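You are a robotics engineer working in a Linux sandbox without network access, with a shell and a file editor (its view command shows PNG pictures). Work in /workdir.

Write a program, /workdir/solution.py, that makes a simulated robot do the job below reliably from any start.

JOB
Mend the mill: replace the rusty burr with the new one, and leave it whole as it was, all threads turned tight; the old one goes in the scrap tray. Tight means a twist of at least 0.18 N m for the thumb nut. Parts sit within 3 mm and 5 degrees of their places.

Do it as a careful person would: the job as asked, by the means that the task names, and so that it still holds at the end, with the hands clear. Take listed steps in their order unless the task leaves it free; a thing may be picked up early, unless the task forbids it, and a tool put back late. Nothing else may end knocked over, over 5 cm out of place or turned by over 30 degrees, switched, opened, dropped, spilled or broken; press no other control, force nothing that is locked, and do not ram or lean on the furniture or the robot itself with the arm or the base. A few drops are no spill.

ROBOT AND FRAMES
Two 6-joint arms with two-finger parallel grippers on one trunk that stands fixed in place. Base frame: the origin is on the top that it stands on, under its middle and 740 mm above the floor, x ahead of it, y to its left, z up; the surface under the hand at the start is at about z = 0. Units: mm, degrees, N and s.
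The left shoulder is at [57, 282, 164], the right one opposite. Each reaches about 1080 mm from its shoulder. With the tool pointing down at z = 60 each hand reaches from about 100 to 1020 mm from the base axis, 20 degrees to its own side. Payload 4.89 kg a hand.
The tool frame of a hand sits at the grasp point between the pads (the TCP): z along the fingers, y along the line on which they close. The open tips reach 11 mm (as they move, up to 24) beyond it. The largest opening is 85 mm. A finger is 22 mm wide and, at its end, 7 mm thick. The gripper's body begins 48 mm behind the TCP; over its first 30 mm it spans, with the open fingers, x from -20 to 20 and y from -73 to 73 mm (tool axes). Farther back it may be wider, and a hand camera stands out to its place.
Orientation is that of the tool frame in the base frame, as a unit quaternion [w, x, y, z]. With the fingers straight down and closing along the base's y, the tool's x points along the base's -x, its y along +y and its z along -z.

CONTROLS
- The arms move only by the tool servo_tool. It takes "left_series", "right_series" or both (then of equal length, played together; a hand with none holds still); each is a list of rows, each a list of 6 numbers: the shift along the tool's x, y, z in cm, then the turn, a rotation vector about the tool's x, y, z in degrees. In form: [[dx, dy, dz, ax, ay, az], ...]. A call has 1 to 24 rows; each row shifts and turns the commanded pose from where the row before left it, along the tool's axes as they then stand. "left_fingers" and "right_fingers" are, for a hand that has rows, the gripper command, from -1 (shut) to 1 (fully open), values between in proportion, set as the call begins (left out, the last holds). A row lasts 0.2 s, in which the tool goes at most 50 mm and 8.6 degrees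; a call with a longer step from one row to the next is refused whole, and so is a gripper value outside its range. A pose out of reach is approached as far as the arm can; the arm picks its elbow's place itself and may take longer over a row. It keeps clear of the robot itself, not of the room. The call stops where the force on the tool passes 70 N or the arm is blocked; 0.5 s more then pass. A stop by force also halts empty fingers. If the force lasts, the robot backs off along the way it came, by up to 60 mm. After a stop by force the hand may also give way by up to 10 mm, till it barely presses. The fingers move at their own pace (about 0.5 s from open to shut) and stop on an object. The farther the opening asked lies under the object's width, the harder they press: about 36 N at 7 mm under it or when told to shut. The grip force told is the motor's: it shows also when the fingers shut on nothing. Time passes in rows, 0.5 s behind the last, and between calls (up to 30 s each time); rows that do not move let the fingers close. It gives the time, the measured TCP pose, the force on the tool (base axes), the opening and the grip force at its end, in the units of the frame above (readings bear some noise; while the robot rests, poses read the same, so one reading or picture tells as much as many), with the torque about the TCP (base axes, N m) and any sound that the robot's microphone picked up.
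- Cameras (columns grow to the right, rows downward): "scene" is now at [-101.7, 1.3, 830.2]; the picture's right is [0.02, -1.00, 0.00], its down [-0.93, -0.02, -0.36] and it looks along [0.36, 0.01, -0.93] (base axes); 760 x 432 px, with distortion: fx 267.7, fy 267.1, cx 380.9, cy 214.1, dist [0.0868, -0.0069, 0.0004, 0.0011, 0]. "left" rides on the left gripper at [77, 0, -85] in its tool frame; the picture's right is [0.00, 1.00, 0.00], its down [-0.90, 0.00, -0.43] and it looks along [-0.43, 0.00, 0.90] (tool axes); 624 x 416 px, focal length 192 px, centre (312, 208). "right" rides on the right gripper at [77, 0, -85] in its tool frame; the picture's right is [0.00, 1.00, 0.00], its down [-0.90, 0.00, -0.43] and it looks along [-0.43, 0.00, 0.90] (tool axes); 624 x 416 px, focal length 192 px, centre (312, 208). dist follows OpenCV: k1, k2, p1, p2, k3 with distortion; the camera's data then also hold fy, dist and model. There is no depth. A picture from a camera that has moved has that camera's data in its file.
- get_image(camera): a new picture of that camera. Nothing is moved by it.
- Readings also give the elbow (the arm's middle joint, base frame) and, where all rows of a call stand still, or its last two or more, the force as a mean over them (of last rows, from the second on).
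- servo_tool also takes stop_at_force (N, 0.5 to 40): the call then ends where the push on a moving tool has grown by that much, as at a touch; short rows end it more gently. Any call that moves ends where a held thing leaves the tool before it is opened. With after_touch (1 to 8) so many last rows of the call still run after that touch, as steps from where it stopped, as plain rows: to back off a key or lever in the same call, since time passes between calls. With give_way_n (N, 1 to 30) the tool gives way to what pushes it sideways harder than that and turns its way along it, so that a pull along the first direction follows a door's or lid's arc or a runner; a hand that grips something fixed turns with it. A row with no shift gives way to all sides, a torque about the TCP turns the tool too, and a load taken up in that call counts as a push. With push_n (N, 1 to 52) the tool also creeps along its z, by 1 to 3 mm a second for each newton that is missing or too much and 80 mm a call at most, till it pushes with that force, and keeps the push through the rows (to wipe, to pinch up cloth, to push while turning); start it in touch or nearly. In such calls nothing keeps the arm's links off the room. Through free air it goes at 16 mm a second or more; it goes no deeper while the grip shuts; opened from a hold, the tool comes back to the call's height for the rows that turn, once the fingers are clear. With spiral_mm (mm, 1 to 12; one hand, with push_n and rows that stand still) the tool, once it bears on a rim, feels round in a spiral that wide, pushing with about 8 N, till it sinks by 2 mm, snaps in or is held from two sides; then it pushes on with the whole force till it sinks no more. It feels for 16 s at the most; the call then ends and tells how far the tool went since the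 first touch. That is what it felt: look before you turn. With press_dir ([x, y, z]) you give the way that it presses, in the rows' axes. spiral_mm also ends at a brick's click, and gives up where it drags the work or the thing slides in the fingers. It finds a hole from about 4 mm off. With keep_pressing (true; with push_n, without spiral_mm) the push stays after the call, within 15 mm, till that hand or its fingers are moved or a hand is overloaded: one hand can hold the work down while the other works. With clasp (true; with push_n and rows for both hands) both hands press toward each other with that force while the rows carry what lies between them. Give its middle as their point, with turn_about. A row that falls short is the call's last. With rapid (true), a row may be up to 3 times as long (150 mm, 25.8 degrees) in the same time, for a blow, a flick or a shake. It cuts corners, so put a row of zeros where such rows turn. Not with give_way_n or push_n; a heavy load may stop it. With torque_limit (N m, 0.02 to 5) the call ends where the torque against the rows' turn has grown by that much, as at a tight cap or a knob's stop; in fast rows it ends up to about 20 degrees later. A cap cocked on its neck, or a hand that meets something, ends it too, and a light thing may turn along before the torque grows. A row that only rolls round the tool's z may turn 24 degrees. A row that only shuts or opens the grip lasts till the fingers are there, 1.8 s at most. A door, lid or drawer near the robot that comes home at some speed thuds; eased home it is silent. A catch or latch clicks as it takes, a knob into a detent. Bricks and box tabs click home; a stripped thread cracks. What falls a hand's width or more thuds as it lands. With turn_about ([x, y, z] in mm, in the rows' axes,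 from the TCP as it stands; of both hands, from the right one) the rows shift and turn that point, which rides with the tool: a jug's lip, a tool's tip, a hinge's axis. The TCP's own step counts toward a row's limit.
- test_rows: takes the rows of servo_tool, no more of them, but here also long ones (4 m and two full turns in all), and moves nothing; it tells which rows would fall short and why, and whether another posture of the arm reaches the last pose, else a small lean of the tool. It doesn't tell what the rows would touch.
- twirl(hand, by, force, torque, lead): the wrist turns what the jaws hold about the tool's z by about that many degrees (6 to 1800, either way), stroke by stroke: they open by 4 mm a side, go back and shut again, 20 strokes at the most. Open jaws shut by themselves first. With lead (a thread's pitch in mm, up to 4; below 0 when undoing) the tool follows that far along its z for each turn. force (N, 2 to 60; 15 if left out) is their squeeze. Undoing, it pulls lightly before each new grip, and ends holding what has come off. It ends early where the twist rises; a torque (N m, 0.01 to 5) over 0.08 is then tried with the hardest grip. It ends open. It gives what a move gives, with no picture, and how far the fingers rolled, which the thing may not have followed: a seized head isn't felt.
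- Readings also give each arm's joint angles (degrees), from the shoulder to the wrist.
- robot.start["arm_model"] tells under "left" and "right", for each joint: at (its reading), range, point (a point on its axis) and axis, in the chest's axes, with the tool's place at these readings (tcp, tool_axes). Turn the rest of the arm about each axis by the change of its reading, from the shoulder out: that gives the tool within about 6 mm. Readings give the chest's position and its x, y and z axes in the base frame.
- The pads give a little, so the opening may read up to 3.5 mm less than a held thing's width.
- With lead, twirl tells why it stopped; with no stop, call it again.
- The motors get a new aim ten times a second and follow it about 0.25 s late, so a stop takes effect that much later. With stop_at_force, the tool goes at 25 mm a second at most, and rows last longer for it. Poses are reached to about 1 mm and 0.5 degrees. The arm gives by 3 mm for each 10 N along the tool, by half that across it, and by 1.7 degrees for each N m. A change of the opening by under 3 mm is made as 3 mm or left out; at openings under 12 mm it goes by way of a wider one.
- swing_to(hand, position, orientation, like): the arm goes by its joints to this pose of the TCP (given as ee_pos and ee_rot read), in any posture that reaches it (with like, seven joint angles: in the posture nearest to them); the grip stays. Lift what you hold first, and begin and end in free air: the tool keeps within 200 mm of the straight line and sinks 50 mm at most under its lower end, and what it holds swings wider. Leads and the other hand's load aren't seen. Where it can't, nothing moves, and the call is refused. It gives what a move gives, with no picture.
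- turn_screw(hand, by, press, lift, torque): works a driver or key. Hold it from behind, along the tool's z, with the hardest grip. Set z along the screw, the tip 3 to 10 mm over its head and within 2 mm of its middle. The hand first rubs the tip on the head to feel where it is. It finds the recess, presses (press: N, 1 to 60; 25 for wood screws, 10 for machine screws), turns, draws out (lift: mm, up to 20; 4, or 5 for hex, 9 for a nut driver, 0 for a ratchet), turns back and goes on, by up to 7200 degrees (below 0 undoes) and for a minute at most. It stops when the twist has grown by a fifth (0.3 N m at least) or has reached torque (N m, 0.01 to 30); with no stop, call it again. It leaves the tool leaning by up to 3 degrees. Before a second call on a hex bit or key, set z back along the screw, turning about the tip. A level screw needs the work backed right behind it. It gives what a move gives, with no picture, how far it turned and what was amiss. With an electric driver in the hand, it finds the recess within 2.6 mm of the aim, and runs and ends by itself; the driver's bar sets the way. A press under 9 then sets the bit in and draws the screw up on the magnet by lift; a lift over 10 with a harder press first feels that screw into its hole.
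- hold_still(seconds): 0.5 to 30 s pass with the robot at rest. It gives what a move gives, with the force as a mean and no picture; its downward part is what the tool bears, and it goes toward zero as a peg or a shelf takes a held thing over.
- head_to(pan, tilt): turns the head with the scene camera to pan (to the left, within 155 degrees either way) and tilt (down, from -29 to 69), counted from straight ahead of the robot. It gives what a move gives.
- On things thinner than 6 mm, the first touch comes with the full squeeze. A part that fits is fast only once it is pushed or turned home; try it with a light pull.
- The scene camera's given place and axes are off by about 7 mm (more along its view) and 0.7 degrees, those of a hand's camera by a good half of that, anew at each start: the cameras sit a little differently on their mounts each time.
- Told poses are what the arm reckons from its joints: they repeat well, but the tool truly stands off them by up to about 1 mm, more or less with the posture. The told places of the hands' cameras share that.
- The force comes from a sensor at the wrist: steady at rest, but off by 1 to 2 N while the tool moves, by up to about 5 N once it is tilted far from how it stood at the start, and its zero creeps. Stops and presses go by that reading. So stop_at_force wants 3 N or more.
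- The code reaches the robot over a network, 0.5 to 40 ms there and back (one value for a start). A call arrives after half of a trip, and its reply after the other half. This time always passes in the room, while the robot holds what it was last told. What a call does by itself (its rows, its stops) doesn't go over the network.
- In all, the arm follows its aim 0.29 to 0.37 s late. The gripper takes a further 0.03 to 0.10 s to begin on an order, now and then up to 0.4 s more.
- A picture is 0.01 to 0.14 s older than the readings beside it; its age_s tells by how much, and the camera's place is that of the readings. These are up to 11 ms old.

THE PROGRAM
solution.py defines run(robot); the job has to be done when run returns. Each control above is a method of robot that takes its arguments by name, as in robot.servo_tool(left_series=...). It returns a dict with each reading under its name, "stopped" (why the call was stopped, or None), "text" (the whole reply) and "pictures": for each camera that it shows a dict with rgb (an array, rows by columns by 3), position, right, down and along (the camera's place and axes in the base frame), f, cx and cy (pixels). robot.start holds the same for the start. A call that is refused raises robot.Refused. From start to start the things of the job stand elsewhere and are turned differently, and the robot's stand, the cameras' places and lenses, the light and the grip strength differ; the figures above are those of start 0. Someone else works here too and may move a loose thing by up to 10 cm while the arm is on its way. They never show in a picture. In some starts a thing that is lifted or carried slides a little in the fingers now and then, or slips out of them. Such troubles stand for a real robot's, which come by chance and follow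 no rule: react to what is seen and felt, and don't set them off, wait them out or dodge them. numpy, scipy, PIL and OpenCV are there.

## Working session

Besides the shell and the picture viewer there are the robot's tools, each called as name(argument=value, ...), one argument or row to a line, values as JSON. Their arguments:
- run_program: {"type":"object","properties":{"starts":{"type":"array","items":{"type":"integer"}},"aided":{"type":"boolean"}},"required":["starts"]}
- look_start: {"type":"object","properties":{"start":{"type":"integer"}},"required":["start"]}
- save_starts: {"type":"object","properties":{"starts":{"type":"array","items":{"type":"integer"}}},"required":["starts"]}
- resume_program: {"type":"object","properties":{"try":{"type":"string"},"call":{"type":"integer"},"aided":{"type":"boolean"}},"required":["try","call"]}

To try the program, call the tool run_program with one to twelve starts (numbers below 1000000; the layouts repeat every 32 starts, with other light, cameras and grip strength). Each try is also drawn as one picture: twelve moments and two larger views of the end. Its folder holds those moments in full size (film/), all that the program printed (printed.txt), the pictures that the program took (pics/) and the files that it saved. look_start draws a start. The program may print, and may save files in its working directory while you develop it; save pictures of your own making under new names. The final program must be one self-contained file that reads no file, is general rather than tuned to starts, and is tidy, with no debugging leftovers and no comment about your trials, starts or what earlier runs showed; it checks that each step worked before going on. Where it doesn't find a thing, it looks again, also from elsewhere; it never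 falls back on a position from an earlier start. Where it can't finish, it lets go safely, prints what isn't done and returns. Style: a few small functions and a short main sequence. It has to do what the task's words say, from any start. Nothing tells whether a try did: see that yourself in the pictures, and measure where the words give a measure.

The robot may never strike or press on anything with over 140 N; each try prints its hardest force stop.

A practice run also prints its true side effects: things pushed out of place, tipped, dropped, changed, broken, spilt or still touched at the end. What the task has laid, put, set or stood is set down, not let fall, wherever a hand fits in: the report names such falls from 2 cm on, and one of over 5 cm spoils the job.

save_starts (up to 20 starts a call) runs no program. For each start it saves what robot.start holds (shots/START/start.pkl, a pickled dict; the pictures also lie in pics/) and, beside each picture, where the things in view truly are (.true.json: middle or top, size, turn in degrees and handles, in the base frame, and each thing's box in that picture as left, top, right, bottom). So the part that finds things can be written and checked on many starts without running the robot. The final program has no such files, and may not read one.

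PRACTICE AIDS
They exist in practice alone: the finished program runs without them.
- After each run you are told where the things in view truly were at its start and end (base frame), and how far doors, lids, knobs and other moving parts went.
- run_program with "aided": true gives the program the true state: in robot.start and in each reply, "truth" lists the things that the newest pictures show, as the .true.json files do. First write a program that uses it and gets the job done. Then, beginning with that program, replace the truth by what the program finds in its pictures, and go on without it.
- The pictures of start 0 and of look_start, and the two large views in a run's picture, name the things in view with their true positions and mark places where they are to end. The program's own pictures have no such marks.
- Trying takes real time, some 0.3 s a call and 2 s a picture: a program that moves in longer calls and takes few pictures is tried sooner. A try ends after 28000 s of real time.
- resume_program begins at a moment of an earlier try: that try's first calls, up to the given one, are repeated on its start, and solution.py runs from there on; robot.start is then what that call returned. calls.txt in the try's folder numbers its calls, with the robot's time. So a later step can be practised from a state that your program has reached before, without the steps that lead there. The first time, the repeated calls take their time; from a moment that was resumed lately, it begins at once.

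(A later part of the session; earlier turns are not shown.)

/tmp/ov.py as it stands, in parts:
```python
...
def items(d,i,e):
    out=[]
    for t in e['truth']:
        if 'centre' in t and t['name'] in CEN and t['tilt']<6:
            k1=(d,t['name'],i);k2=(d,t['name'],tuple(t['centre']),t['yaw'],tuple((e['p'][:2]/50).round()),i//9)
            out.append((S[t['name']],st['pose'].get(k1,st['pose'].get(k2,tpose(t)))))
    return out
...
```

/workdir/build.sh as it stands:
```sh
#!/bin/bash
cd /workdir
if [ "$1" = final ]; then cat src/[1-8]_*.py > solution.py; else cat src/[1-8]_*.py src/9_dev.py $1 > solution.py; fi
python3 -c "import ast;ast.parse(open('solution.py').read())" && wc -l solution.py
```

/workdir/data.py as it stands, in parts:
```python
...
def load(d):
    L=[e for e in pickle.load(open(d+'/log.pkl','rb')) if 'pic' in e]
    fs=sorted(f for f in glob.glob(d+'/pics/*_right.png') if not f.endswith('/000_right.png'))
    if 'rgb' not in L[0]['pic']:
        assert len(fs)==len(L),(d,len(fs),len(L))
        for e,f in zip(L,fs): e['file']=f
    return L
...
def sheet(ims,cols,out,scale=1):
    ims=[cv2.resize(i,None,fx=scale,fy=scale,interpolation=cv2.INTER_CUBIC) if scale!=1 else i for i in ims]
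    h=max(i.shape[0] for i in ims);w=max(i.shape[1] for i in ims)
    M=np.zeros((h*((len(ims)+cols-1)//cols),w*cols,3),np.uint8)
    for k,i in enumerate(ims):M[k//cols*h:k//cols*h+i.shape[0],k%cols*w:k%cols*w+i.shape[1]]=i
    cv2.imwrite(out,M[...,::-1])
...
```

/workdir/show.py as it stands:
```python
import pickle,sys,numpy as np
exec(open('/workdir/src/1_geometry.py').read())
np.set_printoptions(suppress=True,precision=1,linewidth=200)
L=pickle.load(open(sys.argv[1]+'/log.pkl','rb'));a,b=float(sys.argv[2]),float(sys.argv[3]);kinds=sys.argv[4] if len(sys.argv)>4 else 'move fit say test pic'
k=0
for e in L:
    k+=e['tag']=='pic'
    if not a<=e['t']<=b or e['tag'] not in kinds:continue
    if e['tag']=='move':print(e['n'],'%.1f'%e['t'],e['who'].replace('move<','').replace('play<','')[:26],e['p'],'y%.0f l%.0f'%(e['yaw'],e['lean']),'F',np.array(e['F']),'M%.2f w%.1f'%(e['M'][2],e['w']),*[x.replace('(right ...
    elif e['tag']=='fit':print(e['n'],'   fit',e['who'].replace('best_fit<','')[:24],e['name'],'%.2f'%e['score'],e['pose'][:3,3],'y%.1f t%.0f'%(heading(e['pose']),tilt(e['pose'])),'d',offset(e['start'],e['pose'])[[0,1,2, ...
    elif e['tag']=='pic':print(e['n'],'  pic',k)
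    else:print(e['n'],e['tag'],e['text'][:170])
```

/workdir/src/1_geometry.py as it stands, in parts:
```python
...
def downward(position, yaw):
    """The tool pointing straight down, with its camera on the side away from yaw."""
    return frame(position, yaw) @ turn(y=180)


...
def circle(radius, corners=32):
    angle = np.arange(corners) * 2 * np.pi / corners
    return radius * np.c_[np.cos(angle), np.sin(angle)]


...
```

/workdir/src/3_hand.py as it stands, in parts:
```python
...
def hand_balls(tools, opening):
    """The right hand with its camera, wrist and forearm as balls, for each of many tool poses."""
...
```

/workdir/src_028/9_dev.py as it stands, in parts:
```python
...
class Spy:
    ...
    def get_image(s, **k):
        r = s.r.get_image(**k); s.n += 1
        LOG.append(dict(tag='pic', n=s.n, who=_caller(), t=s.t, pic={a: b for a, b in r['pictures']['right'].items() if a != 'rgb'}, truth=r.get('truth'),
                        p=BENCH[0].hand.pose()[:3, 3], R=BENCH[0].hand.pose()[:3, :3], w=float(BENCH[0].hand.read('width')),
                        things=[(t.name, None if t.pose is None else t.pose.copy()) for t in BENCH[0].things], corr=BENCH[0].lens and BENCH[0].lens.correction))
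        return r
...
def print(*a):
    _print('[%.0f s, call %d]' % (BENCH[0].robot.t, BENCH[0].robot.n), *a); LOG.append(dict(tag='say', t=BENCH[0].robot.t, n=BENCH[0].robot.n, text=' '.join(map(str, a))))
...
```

```bash
cd /workdir && python3 - <<'E'
import pickle,collections,re
for r,a in (('029_start13',197),('029_start17',50)):
    L=pickle.load(open('runs/'+r+'/log.pkl','rb'))
    T=[e['text'] for e in L if e['tag']=='test' and e['n']>a]
    print(r,T[0][:600]);print(collections.Counter(re.sub(r'[\d.]+ mm.*','',t)[:110] for t in T).most_common(5))
    print([ (e['p'].round(),round(e['yaw']),round(e['lean'])) for e in L if e['tag']=='move'][-4:])
E
mv_(){ python3 show.py runs/$1 0 99999 "move say" | awk -v a=$2 -v b=$3 '$1>=a && $1<=b' | cut -c1-165; }; mv_ 029_start13 108 121; mv_ 029_start23 168 190
```

```text
029_start13 right hand would fall short: row 1, 2 (row 1: the arm would meet the other arm; short by 45.0 mm and 0.0 degrees; another posture of the arm reaches the last pose)
[('right hand would fall short: row 1, 2 (row 1: the arm would meet the other arm; short by ', 100), ('right hand would fall short: row 1, 2, 3 (row 1: the arm would meet the other arm; short by ', 34), ('right hand would fall short: row 1, 2, 5, 6, 7, 8, 9, 10, 11 (row 1: the arm would meet the other arm; short b', 3), ('right hand would fall short: row 1, 2, 9, 10, 11 (row 1: the arm would meet the other arm; short by ', 3), ('right hand would fall short: row 1, 2, 3, 10, 11, 12, 13, 14, 15, 16 (row 1: the arm would meet the other arm;', 2)]
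[(array([127., 403., 295.]), 139, 0), (array([127., 403., 295.]), 132, 0), (array([127., 403., 295.]), 132, 0), (array([127., 403., 295.]), 132, 0)]
029_start17 right hand would fall short: row 2, 3, 4, 5, 6, 7, 8, 9, 10, 11, 12, 13, 14, 15, 16, 17, 18 (row 2: the arm would meet the robot's body; short by 4.0 mm and 20.0 degrees; no clear posture reaches the last pose from here; it does with the tool turned by [0.0, 15.0, 0.0] degrees about the base axes)
[('right hand would fall short: row 2, 3, 4, 5, 6, 7, 8, 9, 10, 11, 12, 13, 14, 15 (row 2: the arm would meet the', 8), ('right hand would fall short: row 2, 3, 4, 5, 6, 7, 8, 9, 10, 11, 12, 13, 14, 15, 16 (row 2: the arm would meet', 7), ('right hand would fall short: row 2, 3, 4, 5, 6, 7, 8, 9, 10, 11, 12, 13, 14, 15, 16, 17, 18 (row 2: the arm wo', 6), ('right hand would fall short: row 2, 3, 4, 5, 6, 7, 8, 9, 10, 11, 12, 13, 14 (row 2: the arm would meet the rob', 6), ('right hand would fall short: row 2, 3, 4, 5, 6, 7, 8, 9, 10, 11, 12, 13, 14, 15, 16, 17 (row 2: the arm would ', 5)]
[(array([ 109., -137.,   24.]), 163, 56), (array([ 109., -137.,   24.]), 163, 56), (array([  73., -126.,   49.]), 163, 56), (array([  75., -125.,  300.]), 163, 56)]
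108 226.3 move [ 111.9 -116.7   44.8] y-27 l55 F [ 1.3  2.1 -1. ] M0.30 w42.2
109 228.8 move [  84.1 -101.9   22.4] y-27 l55 F [ 1.6  1.7 -0.8] M0.27 w42.2
110 230.1 grip [  84.2 -102.    22.5] y-27 l55 F [ 1.4  1.7 -1.2] M0.26 w25.5
111 231.6 move [  84.4 -102.1   37.2] y-27 l55 F [ 1.4  2.2 -1.9] M0.28 w25.5
114 234.2 move [  83.8 -102.   125.7] y-27 l55 F [ 0.8  2.1 -2. ] M0.27 w25.5
115 239.7 move [ 305.9 -245.7  125.8] y85 l31 F [-0.6  3.4  0.6] M-0.08 w25.5
116 240.8 move [ 315.3 -252.   126.2] y90 l35 F [-0.6  3.6  0.7] M-0.05 w25.5
117 242.5 move [ 314.8 -252.2   45.4] y90 l35 F [0.  3.7 1.1] M0.00 w25.5
118 244.4 move [ 315.8 -252.1   28.7] y90 l35 F [-1.9  3.7  4.6] M-0.01 w25.5 right hand out of reach, approached as far as the arm can: row 6 (row 6: the arm would 
118 say Trying again: the thumb nut did not touch down.
119 245.2 move [ 315.9 -252.1   28.7] y90 l35 F [-1.8  3.9  4.7] M-0.01 w25.5 right hand out of reach, approached as far as the arm can: row 1 (row 1: the arm would 
120 246.5 grip [ 315.9 -252.    27.6] y90 l35 F [-0.4  3.4  1.7] M-0.04 w41.4
121 248.2 move [ 315.4 -278.3   64.2] y90 l35 F [-0.1  3.8  0.8] M-0.02 w41.4
168 363.9 move [316.4 169.   60. ] y-61 l20 F [0.5 0.2 0.8] M0.00 w78.0
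169 366.4 move [322.7 157.9  24.2] y-61 l20 F [0.1 0.5 0.6] M0.01 w78.0
170 367.7 grip [322.6 157.9  24.3] y-61 l20 F [-0.1 -0.2  1.1] M0.00 w60.1
171 369.1 move [322.9 157.5  39. ] y-61 l20 F [-0.1  0.1 -2.1] M0.00 w60.1
174 372.8 move [322.9 157.6 123.1] y-61 l20 F [-0.3 -0.1 -1.4] M0.01 w60.1
175 375.8 move [325.8 327.  121.9] y30 l20 F [ 0.4 -1.  -2.4] M0.07 w60.1
176 377.5 move [325.3 327.2  42.4] y30 l20 F [ 0.3 -0.4 -2.1] M0.06 w60.1
177 379.5 move [325.8 327.5  24.5] y30 l20 F [ 0.1 -0.1 -1.9] M0.06 w60.1 stopped in row 7 : the force on the tool changed by as much as was asked
178 380.8 grip [325.8 327.4  24.5] y30 l20 F [ 0.  -0.3 -0.4] M0.04 w78.4
179 382.3 move [312.3 319.8  66.9] y30 l20 F [ 0.6 -0.4 -0.9] M0.03 w78.4
182 384.2 move [312.4 319.7  76.4] y30 l20 F [ 0.8 -0.3 -1.4] M0.02 w78.4
183 386.7 move [330.9 329.8  76.7] y-15 l0 F [-0.5 -0.2  0.6] M0.01 w78.4
184 387.7 move [330.9 330.1  65.3] y-15 l0 F [-0.8 -0.3  0.4] M0.02 w78.4
186 389.3 move [328.9 331.4  59. ] y-14 l0 F [-0.2 -0.3  0.4] M0.02 w78.4
187 390.6 move [328.8 331.3  54.8] y-14 l0 F [0.3 0.1 2.1] M0.01 w78.4 stopped in row 4 : the force on the tool changed by as much as was asked
187 say Trying again: the fingers met something on their way to the hopper.
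188 391.9 grip [328.8 331.2  54.9] y-14 l0 F [-0.1  0.   0.1] M0.01 w85.2
189 393.6 move [328.9 331.1  99.3] y-14 l0 F [-0.3  0.2 -0.7] M-0.01 w85.2
190 395.1 move [329.  330.6 200. ] y-14 l0 F [-0.5 -0.1 -0.3] M-0.01 w85.2
```

```bash
cd /workdir && python3 sy.py 029_start3:130:150 029_start6:563:760 029_start8:177:290 029_start21:190:460 2>&1 | sed 's/array(//; s/, dtype=int32)//' | awk '!/fit_lying/ || $(NF-0)!="" ' | grep -v ' 0\.[01][0-9] \[' | cut -c1-110;  mv_(){ python3 show.py runs/$1 0 99999 "move say" | awk -v a=$2 -v b=$3 '$1>=a && $1<=b' | cut -c1-185; }; mv_ 029_start8 446 451; mv_ 029_start8 285 286; for r in runs/029_*; do python3 show.py $r 0 99999 move | grep leant | cut -c1-130 | sed "s|^|${r:9} |"; done
```

```text
== 029_start3
130 DROP thumb nut [130. -61. 158.]
131 Trying again: the thumb nut slipped out of the fingers.
150 fit_lying<sigh thumb nut 0.63 [95. 80.  8.] t62 true ([96, 73, 12], 61)
150 Stopped: the thumb nut lies where the hand cannot grip it. Not done: taking off 
== 029_start6
563 DROP hopper [263.  37. 220.]
564 Trying again: the hopper slipped out of the fingers.
582 fit_lying<sigh hopper 0.45 [323.  42.  42.] t180 true ([322,  41,  21], 180)
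587 track<approach hopper 0.43 [323.  42.  42.] t180 true ([322,  41,  21], 180)
589 Trying again: the fingers met something on their way to the hopper.
613 fit_lying<sigh hopper 0.49 [323.  42.  42.] t180 true ([322,  41,  21], 180)
619 track<approach hopper 0.52 [324.  42.  42.] t180 true ([322,  41,  21], 180)
621 Trying again: the fingers met something on their way to the hopper.
643 fit_lying<sigh hopper 0.46 [329.  51.  42.] t180 true None
649 track<approach hopper 0.39 [329.  52.  42.] t180 true None
651 Trying again: the fingers met something on their way to the hopper.
677 fit_lying<sigh hopper 0.51 [329.  50.  42.] t180 true None
683 track<approach hopper 0.53 [329.  50.  42.] t180 true None
685 Trying again: the fingers met something on their way to the hopper.
708 fit_lying<sigh hopper 0.48 [334.  56.  42.] t180 true ([333,  55,  21], 180)
713 track<approach hopper 0.50 [334.  56.  42.] t180 true ([333,  55,  21], 180)
726 Trying again: the hopper did not stay where it was put.
746 fit_lying<sigh hopper 0.41 [ 400. -197.   29.] t86 true ([ 409, -179,   30], 85)
== 029_start8
177 Trying again: the thumb nut slipped out of the fingers.
196 fit_lying<sigh thumb nut 0.39 [377. 207.  -0.] t0 true ([376, 207,  10], 180)
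212 fit_lying<sigh thumb nut 0.56 [272. 155. 135.] t120 true ([376, 207,  10], 180)
227 fit_lying<sigh thumb nut 0.55 [267. 159. 138.] t150 true ([376, 207,  10], 180)
234 fit_lying<sigh thumb nut 0.69 [285.  -1.   0.] t0 true ([285,  -1,  10], 0)
249 fit_lying<sigh thumb nut 0.55 [275. 153. 126.] t62 true ([376, 207,  10], 180)
256 fit_lying<sigh thumb nut 0.68 [285.  -0.   0.] t0 true ([285,  -1,  10], 0)
270 fit_lying<sigh thumb nut 0.31 [384. 208.  22.] t132 true ([376, 207,  10], 180)
279 fit_lying<sigh thumb nut 0.50 [376. 207.  -0.] t0 true ([376, 207,  10], 180)
284 track<approach thumb nut 0.57 [377. 207.  -0.] t0 true ([376, 207,  10], 180)
286 Trying again: the fingers met something on their way to the thumb nut.
== 029_start21
190 DROP thumb nut [135. -24. 158.]
191 Trying again: the thumb nut slipped out of the fingers.
201 track<look_aro crank 0.61 [ 100. -134.    0.] t0 true ([  99, -170,   18], 0)
209 fit_lying<sigh thumb nut 0.37 [ 120. -144.   12.] t89 true ([ 125, -135,   13], 90)
216 fit_lying<sigh thumb nut 0.69 [152.  77. 124.] t70 true ([125, 152, 114], 0)
225 fit_lying<sigh thumb nut 0.55 [125. 151. 105.] t0 true ([125, 152, 114], 0)
249 fit_lying<sigh thumb nut 0.56 [132.  73. 134.] t119 true ([125, 152, 114], 0)
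273 fit_lying<sigh thumb nut 0.23 [136.  74. 156.] t19 true ([125, 152, 114], 0)
297 fit_lying<sigh thumb nut 0.35 [ 120. -144.   13.] t92 true ([ 125, -135,   13], 90)
311 track<approach thumb nut 0.42 [ 121. -144.   12.] t89 true ([ 125, -135,   13], 90)
324 track<set_down thumb nut 0.23 [113. -74.  12.] t90 true ([103, -78,  13], 90)
324 Trying again: the thumb nut did not stay where it was put.
344 fit_lying<sigh thumb nut 0.39 [112. -74.  13.] t91 true ([103, -78,  13], 90)
352 fit_lying<sigh thumb nut 0.41 [111. -74.  12.] t86 true ([103, -78,  13], 90)
360 fit_lying<sigh thumb nut 0.47 [144.  78. 124.] t32 true ([125, 152, 114], 0)
375 fit_lying<sigh thumb nut 0.20 [137.  74. 173.] t180 true ([125, 152, 114], 0)
382 fit_lying<sigh thumb nut 0.44 [140.  78. 125.] t31 true ([125, 152, 114], 0)
424 fit_lying<sigh thumb nut 0.39 [112. -74.  12.] t86 true ([103, -78,  13], 90)
439 fit_lying<sigh thumb nut 0.58 [142.  87. 139.] t143 true ([125, 152, 114], 0)
     3 refused
446 track<approach thumb nut 0.53 [113. -73.  12.] t86 true ([103, -78,  13], 90)
453 Trying again: the thumb nut slipped out of the fingers.
446 1012.2 move [273.  156.8 153.6] y90 l0 F [-0.6 -0.5  1.9] M0.03 w64.2
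447 1014.6 move [273.3 156.9 115.4] y90 l0 F [-0.6 -0.5  1.2] M0.06 w64.2
448 1016.5 grip [272.4 157.1 115.7] y89 l0 F [-2.7 -1.4  2.6] M-0.01 w46.0
450 1019.0 move [273.  157.1 155.2] y90 l1 F [-0.9 -0.1  1.3] M0.00 w12.2 stopped in row 9 : the held thing left the tool
450 say Trying again: the rusty burr is caught.
451 1020.0 move [272.6 157.1 154.8] y90 l0 F [-1.2 -0.7  1.6] M0.01 w12.2 stopped in row 2 : the force on the tool changed by as much as was asked
285 703.1 move [360.7 210.6  70.6] y169 l20 F [-0.5 -0.4  0.6] M0.00 w42.2
286 705.4 move [370.7 209.1  43.6] y169 l20 F [-0.1 -0.2  0.5] M0.02 w42.2 stopped in row 9 : the force on the tool changed by as much as was asked
286 say Trying again: the fingers met something on their way to the thumb nut.
start0 187 356.4 move [ 418.7 -176.7  251.1] y-30 l54 F [0.1 0.1 0.3] M0.01 w42.4 the right forearm leant on something, up to 22 N stops 
start0 188 358.6 move [ 392.  -160.6  255.6] y23 l52 F [-0.2 -0.9 -0.1] M-0.08 w42.4 the right forearm leant on something, up to 28 N sto
start0 189 359.6 move [ 390.4 -161.1  257. ] y23 l52 F [-0.2 -0.7 -0.6] M-0.07 w42.4 the right forearm leant on something, up to 62 N har
start0 190 360.5 move [ 388.8 -160.3  256.9] y26 l52 F [-0.5 -0.2 -0.5] M0.00 w42.4 the right forearm leant on something, up to 41 N hard
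start0 191 361.8 grip [ 388.8 -160.2  256.8] y26 l52 F [-0.4 -0.2 -0.5] M0.01 w85.3 the right forearm leant on something, up to 6 N harde
start0 192 362.8 move [ 387.2 -160.1  253.3] y23 l51 F [ 0.1 -0.6  0.1] M-0.06 w85.3 the right forearm leant on something, up to 48 N har
start0 193 363.8 move [ 385.9 -160.4  254.5] y23 l51 F [-0.1 -1.1 -0.2] M-0.11 w85.3 the right forearm leant on something, up to 58 N har
start0 194 364.7 move [ 385.3 -159.2  251.9] y21 l50 F [-0.3 -0.2 -0.1] M-0.01 w85.3 the right forearm leant on something, up to 56 N har
start0 196 366.1 move [ 384.7 -160.3  247.3] y23 l48 F [ 0.3 -1.1  0.1] M-0.13 w85.3 the right forearm leant on something, up to 59 N har
start0 197 367.2 move [ 383.  -160.8  248.4] y23 l49 F [-0.2 -0.8 -0.5] M-0.07 w85.3 the right forearm leant on something, up to 73 N har
start0 198 369.0 move [ 382.  -161.9  232.6] y25 l47 F [-0.1 -0.6  0.2] M-0.03 w85.3 the right forearm leant on something, up to 50 N har
start0 866 1869.4 move [329.3 329.3 297.9] y-50 l0 F [-0.9  0.3 -0.5] M-0.01 w85.3 right hand out of reach, approached as far as the arm 
start0 867 1870.2 move [329.  331.3 298.7] y-50 l0 F [-0.8 -0.4 -0.6] M-0.01 w85.3 right hand out of reach, approached as far as the arm 
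start0 869 1871.6 move [328.9 333.5 299.5] y-47 l0 F [-0.7 -0.3 -0.7] M-0.01 w85.3 the right forearm leant on something, up to 31 N harde
start0 870 1872.6 move [327.8 338.7 300.8] y-42 l0 F [-0.5  0.1 -0.8] M-0.01 w85.3 the right forearm leant on something, up to 42 N harde
start0 872 1874.2 move [327.4 341.7 301.9] y-35 l0 F [-1.1 -0.1 -0.6] M-0.03 w85.3 the right forearm leant on something, up to 32 N harde
start0 873 1875.3 move [327.2 345.5 302.8] y-27 l0 F [-0.7 -0.1 -0.7] M-0.02 w85.3 the right forearm leant on something, up to 49 N harde
start0 875 1908.3 move [256.3 -63.8 302.1] y-50 l0 F [-0.7 -0.3 -0.7] M-0.01 w85.3 the right forearm leant on something, up to 5 N hardes
start0 1009 2462.6 move [343. 228. 299.] y-50 l0 F [-0.1  1.   0. ] M-0.05 w85.3 the right forearm leant on something, up to 86 N hardest
start0 1010 2463.4 move [341.9 232.5 299.7] y-49 l1 F [-0.8  0.1 -0.3] M-0.03 w85.3 the right forearm leant on something, up to 59 N hard
start0 1012 2464.7 move [341.7 235.  300.5] y-48 l1 F [-0.7  0.1 -0.6] M-0.01 w85.3 the right forearm leant on something, up to 19 N hard
start0 1013 2465.6 move [341.4 239.1 301.2] y-46 l1 F [-0.8  0.  -0.1] M-0.02 w85.3 the right forearm leant on something, up to 36 N hard
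start0 1015 2467.2 move [341.3 242.2 301.9] y-41 l1 F [-0.9  0.1 -0.7] M-0.04 w85.3 the right forearm leant on something, up to 52 N hard
start0 1016 2468.2 move [341.1 246.5 303.1] y-36 l1 F [-0.8  0.2 -0.5] M-0.03 w85.3 the right forearm leant on something, up to 33 N hard
start0 1018 2499.1 move [340.9 249.8 304.1] y-36 l1 F [-0.5  0.5 -0.2] M-0.01 w85.3 the right forearm leant on something, up to 28 N hard
start0 1019 2500.0 move [340.6 252.7 304.4] y-36 l1 F [-1.   0.3 -0.4] M-0.03 w85.3 the right forearm leant on something, up to 34 N hard
start0 1021 2501.5 move [340.1 258.5 305.2] y-33 l1 F [-0.4  0.5 -0.3] M-0.03 w85.3 the right forearm leant on something, up to 23 N hard
start0 1022 2502.5 move [339.5 265.2 306.1] y-29 l1 F [-1.1  0.4 -0.7] M-0.03 w85.3 the right forearm leant on something, up to 26 N hard
start0 1024 2504.2 move [339.1 273.7 307.6] y-18 l1 F [-1.3  0.2 -0.6] M-0.03 w85.3 the right forearm leant on something, up to 41 N hard
start0 1025 2505.3 move [338.7 279.5 308.7] y-11 l1 F [-0.5  0.2 -0.3] M-0.03 w85.3 the right forearm leant on something, up to 33 N hard
start0 1027 2536.3 move [338.7 278.9 299.5] y-11 l1 F [-0.7 -0.1  0.2] M-0.02 w85.3 the right forearm leant on something, up to 6 N harde
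start10 186 347.2 move [346.1 -50.2 298.6] y-41 l22 F [-0.2 -0.9 -1.7] M-0.02 w25.9 the right wrist leant on something, up to 93 N hardest
start10 187 349.2 move [328.  -92.4 291.2] y-39 l28 F [-0.6 -1.1 -1.6] M-0.05 w25.9 the right wrist leant on something, up to 120 N hardes
start23 476 1068.6 move [331.7 363.  284. ] y-49 l0 F [-0.1  0.4  0. ] M0.00 w85.2 the right forearm leant on something, up to 71 N hardes
start28 495 946.9 move [ 312.3 -139.4  265.1] y-9 l52 F [ 1.9  1.6 -0.9] M0.12 w42.3 the right forearm leant on something, up to 39 N stop
start28 496 947.7 move [ 311.4 -139.7  264.8] y-8 l52 F [ 2.1  1.4 -1.1] M0.11 w42.3 the right forearm leant on something, up to 47 N hard
start28 497 948.9 grip [ 311.3 -139.8  264.8] y-7 l52 F [ 2.1  1.5 -1.3] M0.11 w85.2 the right forearm leant on something, up to 7 N harde
start28 498 950.0 move [ 310.8 -138.5  263.6] y-11 l48 F [2.1 0.7 0. ] M0.06 w85.2 the right forearm leant on something, up to 38 N hardes
start28 499 953.0 move [ 308.6 -125.1  264.4] y-50 l0 F [0.4 0.6 1.1] M-0.02 w85.2 the right forearm leant on something, up to 27 N hardes
start6 1308 3160.3 move [402.8  -2.8 283.4] y180 l0 F [-0.3  0.  -0.4] M-0.01 w84.7 the right forearm leant on something, up to 30 N stop
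start6 1309 3161.3 move [405.3  -6.5 281.7] y180 l0 F [-0.1  0.1 -0.2] M-0.01 w84.7 the right forearm leant on something, up to 57 N hard
start6 1311 3162.6 move [404.1  -7.  281.5] y180 l0 F [ 0.   0.1 -0.2] M-0.01 w84.7 the right forearm leant on something, up to 72 N hard
start6 1312 3164.1 move [401.9  -8.  280.4] y154 l1 F [0.4 0.4 0. ] M-0.01 w84.7 the right forearm leant on something, up to 74 N hardest
start6 1313 3165.1 move [399.8  -8.9 279.9] y154 l1 F [ 0.2  0.2 -0.3] M-0.01 w84.7 the right forearm leant on something, up to 68 N hard
start6 1314 3167.1 move [399.9  -7.7 280.6] y108 l1 F [ 0.2 -0.3 -0.6] M-0.02 w84.7 the right forearm leant on something, up to 76 N hard
start6 1316 3168.7 move [398.3  -8.7 279.8] y108 l1 F [ 0.3 -0.1 -0.8] M-0.02 w84.7 the right forearm leant on something, up to 63 N hard
start6 1317 3172.3 move [390.7  -9.9 275.1] y30 l1 F [ 0.3 -0.1 -0.4] M-0.02 w84.7 the right forearm leant on something, up to 77 N harde
start6 1319 3175.3 move [397.7  -8.9 292.5] y-15 l0 F [-0.1 -0.6 -0.6] M0.01 w84.7 the right forearm leant on something, up to 69 N harde
start6 1321 3207.2 move [216.3   7.6 292.2] y-50 l0 F [ 0.6 -0.3 -0.5] M0.01 w84.7 the right forearm leant on something, up to 10 N harde
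```

```bash
cd /workdir && python3 - <<'E'
from vt import *
import re
for r in sorted(glob.glob('runs/02[5789]_start*')):
    L=pickle.load(open(r+'/log.pkl','rb'));seen=[]
    sh=[t['centre'] for e in L if e['tag']=='pic' for t in e['truth'] or [] if t['name']=='grey drying tray' and 'centre' in t][:1]
    for e in L:
        if e['tag']=='move' and any('leant' in x for x in e['ex']) and e['p'][2]>150 and e['lean']<3 and all(norm(e['p']-q)>40 for q in seen):
            seen.append(e['p']);B=hand_balls(downward(e['p'],e['yaw'])[None],85)[0][-7:]
            print(r[5:],e['n'],sh,e['p'].round(),B[:5,:3].round().tolist())
S={}
for r in sorted(glob.glob('runs/02[35789]_start*')):
    try:L=pickle.load(open(r+'/log.pkl','rb'))
    except Exception:continue
    for e in L:
        if e['tag']=='pic':
            for t in e['truth'] or []:
                if 'centre' in t and t['centre'][2]>500 and t['name'] in('grey drying tray','bamboo tray','teal lunch box'):S.setdefault(int(r.split('start')[1]),{})[t['name'][:4]]=(t['centre'],t.get('size'))
for k in sorted(S):print(k,[ (n,v[0]) for n,v in S[k].items()][:1],end='; ')
print(list(S.values())[0])
E
ls runs/029_start0/film | head -20
```

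```text
028_start6 521 [] [392.   9. 290.] [[392.0, 9.0, 532.0], [314.0, -52.0, 532.0], [353.0, -103.0, 532.0], [392.0, -152.0, 532.0], [330.0, -202.0, 543.0]]
029_start0 866 [] [329. 329. 298.] [[329.0, 329.0, 540.0], [280.0, 242.0, 540.0], [336.0, 211.0, 540.0], [391.0, 180.0, 540.0], [353.0, 111.0, 524.0]]
029_start0 875 [] [256. -64. 302.] [[256.0, -64.0, 544.0], [182.0, -131.0, 544.0], [225.0, -178.0, 544.0], [267.0, -225.0, 544.0], [208.0, -279.0, 550.0]]
029_start0 1009 [] [343. 228. 299.] [[343.0, 228.0, 541.0], [286.0, 146.0, 541.0], [339.0, 109.0, 541.0], [391.0, 74.0, 541.0], [346.0, 7.0, 540.0]]
029_start0 1024 [] [339. 274. 308.] [[339.0, 274.0, 550.0], [286.0, 189.0, 550.0], [340.0, 155.0, 550.0], [393.0, 121.0, 550.0], [351.0, 54.0, 541.0]]
029_start23 476 [[600.0, -280.0, 589.0]] [332. 363. 284.] [[332.0, 363.0, 526.0], [284.0, 275.0, 526.0], [340.0, 245.0, 526.0], [396.0, 215.0, 526.0], [360.0, 147.0, 503.0]]
029_start28 499 [[600.0, -230.0, 589.0]] [ 309. -125.  264.] [[309.0, -125.0, 506.0], [222.0, -174.0, 506.0], [253.0, -230.0, 506.0], [284.0, -285.0, 506.0], [216.0, -324.0, 519.0]]
029_start6 1308 [] [403.  -3. 283.] [[403.0, -3.0, 525.0], [322.0, -62.0, 525.0], [360.0, -114.0, 525.0], [397.0, -164.0, 525.0], [334.0, -212.0, 538.0]]
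029_start6 1321 [] [216.   8. 292.] [[216.0, 8.0, 534.0], [156.0, -72.0, 534.0], [207.0, -111.0, 534.0], [257.0, -149.0, 534.0], [210.0, -212.0, 544.0]]
1 [('bamb', [600.0, 360.0, 585.0])]; 9 [('grey', [600.0, -230.0, 589.0])]; 11 [('grey', [550.0, -280.0, 589.0])]; 12 [('grey', [600.0, -230.0, 589.0])]; 13 [('grey', [550.0, -280.0, 589.0])]; 14 [('teal', [600.0, 90.0, 609.0])]; 15 [('teal', [600.0, 90.0, 609.0])]; 17 [('bamb', [600.0, 360.0, 585.0])]; 23 [('grey', [600.0, -280.0, 589.0])]; 24 [('grey', [600.0, -230.0, 589.0])]; 28 [('teal', [600.0, 90.0, 609.0])]; 30 [('grey', [600.0, -230.0, 589.0])]; {'bamb': ([600.0, 360.0, 585.0], [230.0, 350.0, 10.0]), 'teal': ([600.0, 40.0, 609.0], [228.0, 158.0, 58.0]), 'grey': ([600.0, -280.0, 589.0], [270.0, 350.0, 18.0])}
00_0s.png
01_66s.png
02_118s.png
03_192s.png
04_317s.png
05_507s.png
06_856s.png
07_1062s.png
08_1318s.png
09_1658s.png
10_2065s.png
11_2536s.png
```

View /workdir/start0/pics/000_scene.png

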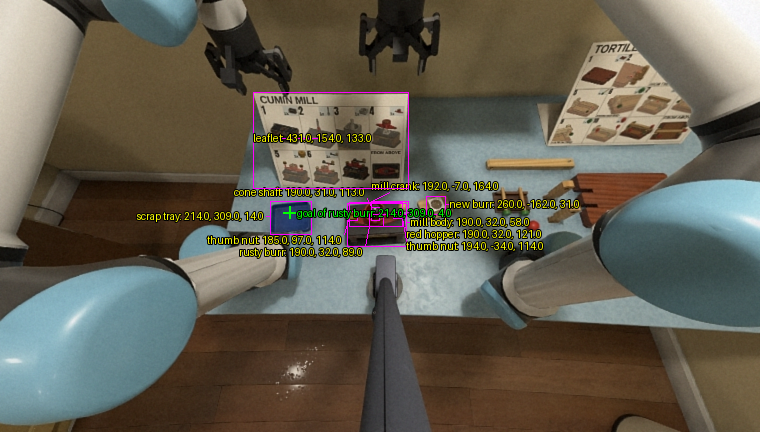

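```bash
cd /workdir && cat > solution.py <<'E'
def run(robot):
    robot.head_to(pan=0, tilt=25)
    robot.get_image(camera="scene")
E
```

```text
(no output)
```

run_program(
  starts=[0,13],
  aided=true,
)

```text
start 0: the program ran to its end; ended at 2 s after 2 calls; force stops 0; side effects: none; picture: runs/030_start0/film.png
truly, at the start (base frame, mm): mill body middle [190.0, 32.0, 58.0], turned -86.0 degrees; new burr middle [260.0, -162.0, 31.0], turned -71.0 degrees; cone shaft middle [190.0, 31.0, 113.0], turned -86.0 degrees; red hopper middle [190.0, 32.0, 121.0], turned -86.0 degrees; mill crank middle [192.0, -7.0, 164.0], turned -86.0 degrees; thumb nut middle [185.0, 97.0, 114.0], turned -86.0 degrees; thumb nut middle [194.0, -34.0, 114.0], turned -86.0 degrees; rusty burr middle [190.0, 32.0, 89.0], turned -86.0 degrees; scrap tray top [214.0, 309.0, 4.0], turned -82.0 degrees; leaflet middle [431.0, 154.0, 133.0], turned -89.0 degrees; scrap tray middle [214.0, 309.0, 14.0], turned -82.0 degrees
truly, at the end (base frame, mm): mill body middle [190.0, 32.0, 58.0], turned -86.0 degrees; new burr middle [260.0, -162.0, 31.0], turned -71.0 degrees; cone shaft middle [190.0, 31.0, 113.0], turned -86.0 degrees; red hopper middle [190.0, 32.0, 121.0], turned -86.0 degrees; mill crank middle [192.0, -7.0, 164.0], turned -86.0 degrees; thumb nut middle [185.0, 97.0, 114.0], turned -86.0 degrees; thumb nut middle [194.0, -34.0, 114.0], turned -86.0 degrees; rusty burr middle [190.0, 32.0, 89.0], turned -86.0 degrees; scrap tray top [214.0, 309.0, 4.0], turned -82.0 degrees; short divider middle [540.0, -95.0, 607.0], turned 0.0 degrees; foil burrito middle [555.0, 295.0, 602.0], turned 0.0 degrees; teal lunch box middle [600.0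, 90.0, 609.0], turned -90.0 degrees; foil burrito middle [555.0, 370.0, 602.0], turned 0.0 degrees; long divider middle [600.0, -152.0, 607.0], turned 0.0 degrees; yellow pot lid middle [524.0, 456.0, 590.0], turned 90.0 degrees; leaflet middle [431.0, 154.0, 133.0], turned -89.0 degrees

start 13: the program ran to its end; ended at 1 s after 2 calls; force stops 0; side effects: none; picture: runs/030_start13/film.png
truly, at the start (base frame, mm): mill body middle [170.0, 39.0, 58.0], turned -73.0 degrees; new burr middle [208.0, -198.0, 31.0], turned -74.0 degrees; cone shaft middle [170.0, 39.0, 113.0], turned -73.0 degrees; red hopper middle [170.0, 39.0, 121.0], turned -73.0 degrees; mill crank middle [182.0, 2.0, 164.0], turned -73.0 degrees; thumb nut middle [151.0, 102.0, 114.0], turned -73.0 degrees; thumb nut middle [190.0, -24.0, 114.0], turned -73.0 degrees; rusty burr middle [170.0, 39.0, 89.0], turned -73.0 degrees; scrap tray top [189.0, 244.0, 4.0], turned -71.0 degrees; grey drying tray middle [550.0, -280.0, 589.0], turned 0.0 degrees; lunch box lid middle [550.0, -365.0, 598.0], turned 0.0 degrees; leaflet middle [445.0, 142.0, 133.0], turned -72.0 degrees; scrap tray middle [189.0, 244.0, 14.0], turned -71.0 degrees
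truly, at the end (base frame, mm): mill body middle [170.0, 39.0, 58.0], turned -73.0 degrees; new burr middle [208.0, -198.0, 31.0], turned -74.0 degrees; cone shaft middle [170.0, 39.0, 113.0], turned -73.0 degrees; red hopper middle [170.0, 39.0, 121.0], turned -73.0 degrees; mill crank middle [182.0, 2.0, 164.0], turned -73.0 degrees; thumb nut middle [151.0, 102.0, 114.0], turned -73.0 degrees; thumb nut middle [190.0, -24.0, 114.0], turned -73.0 degrees; rusty burr middle [170.0, 39.0, 89.0], turned -73.0 degrees; scrap tray top [189.0, 244.0, 4.0], turned -71.0 degrees; short divider middle [490.0, -145.0, 607.0], turned 0.0 degrees; teal lunch box middle [550.0, 40.0, 609.0], turned -90.0 degrees; long divider middle [550.0, -202.0, 607.0], turned 0.0 degrees; yellow pot lid middle [474.0, 406.0, 590.0], turned 90.0 degrees; foil burrito middle [505.0, 320.0, 602.0], turned 0.0 degrees; foil burrito middle [505.0, 245.0, 602.0], turned 0.0 degrees; grey drying tray middle [550.0, -280.0, 589.0], turned 0.0 degrees
```

```bash
cd /workdir && ./build.sh && python3 - <<'E'
import glob,json,cv2,numpy as np
from data import sheet
ims=[]
for s,edge in ((0,450),(13,400)):
    f=sorted(glob.glob(f'runs/030_start{s}/pics/*scene.png'))[-1];j=json.load(open(f[:-3]+'json'));im=cv2.imread(f)[...,::-1].copy()
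    R=np.array([j['right'],j['down'],j['along']]);K=np.array([[j['f'],0,j['cx']],[0,j['fy'],j['cy']],[0,0,1]])
    P=np.array([(edge,y,z) for y in range(-900,900,30) for z in (580,555)],float)
    q=cv2.projectPoints((P-j['position'])@R.T,np.zeros(3),np.zeros(3),K,np.array(j['dist'],float))[0][:,0]
    for p in q:cv2.circle(im,tuple(np.int32(p)),1,(0,255,0),-1)
    ims.append(im)
sheet(ims,2,'pics/n1.png',1.2)
E
```

```text
1403 solution.py
```

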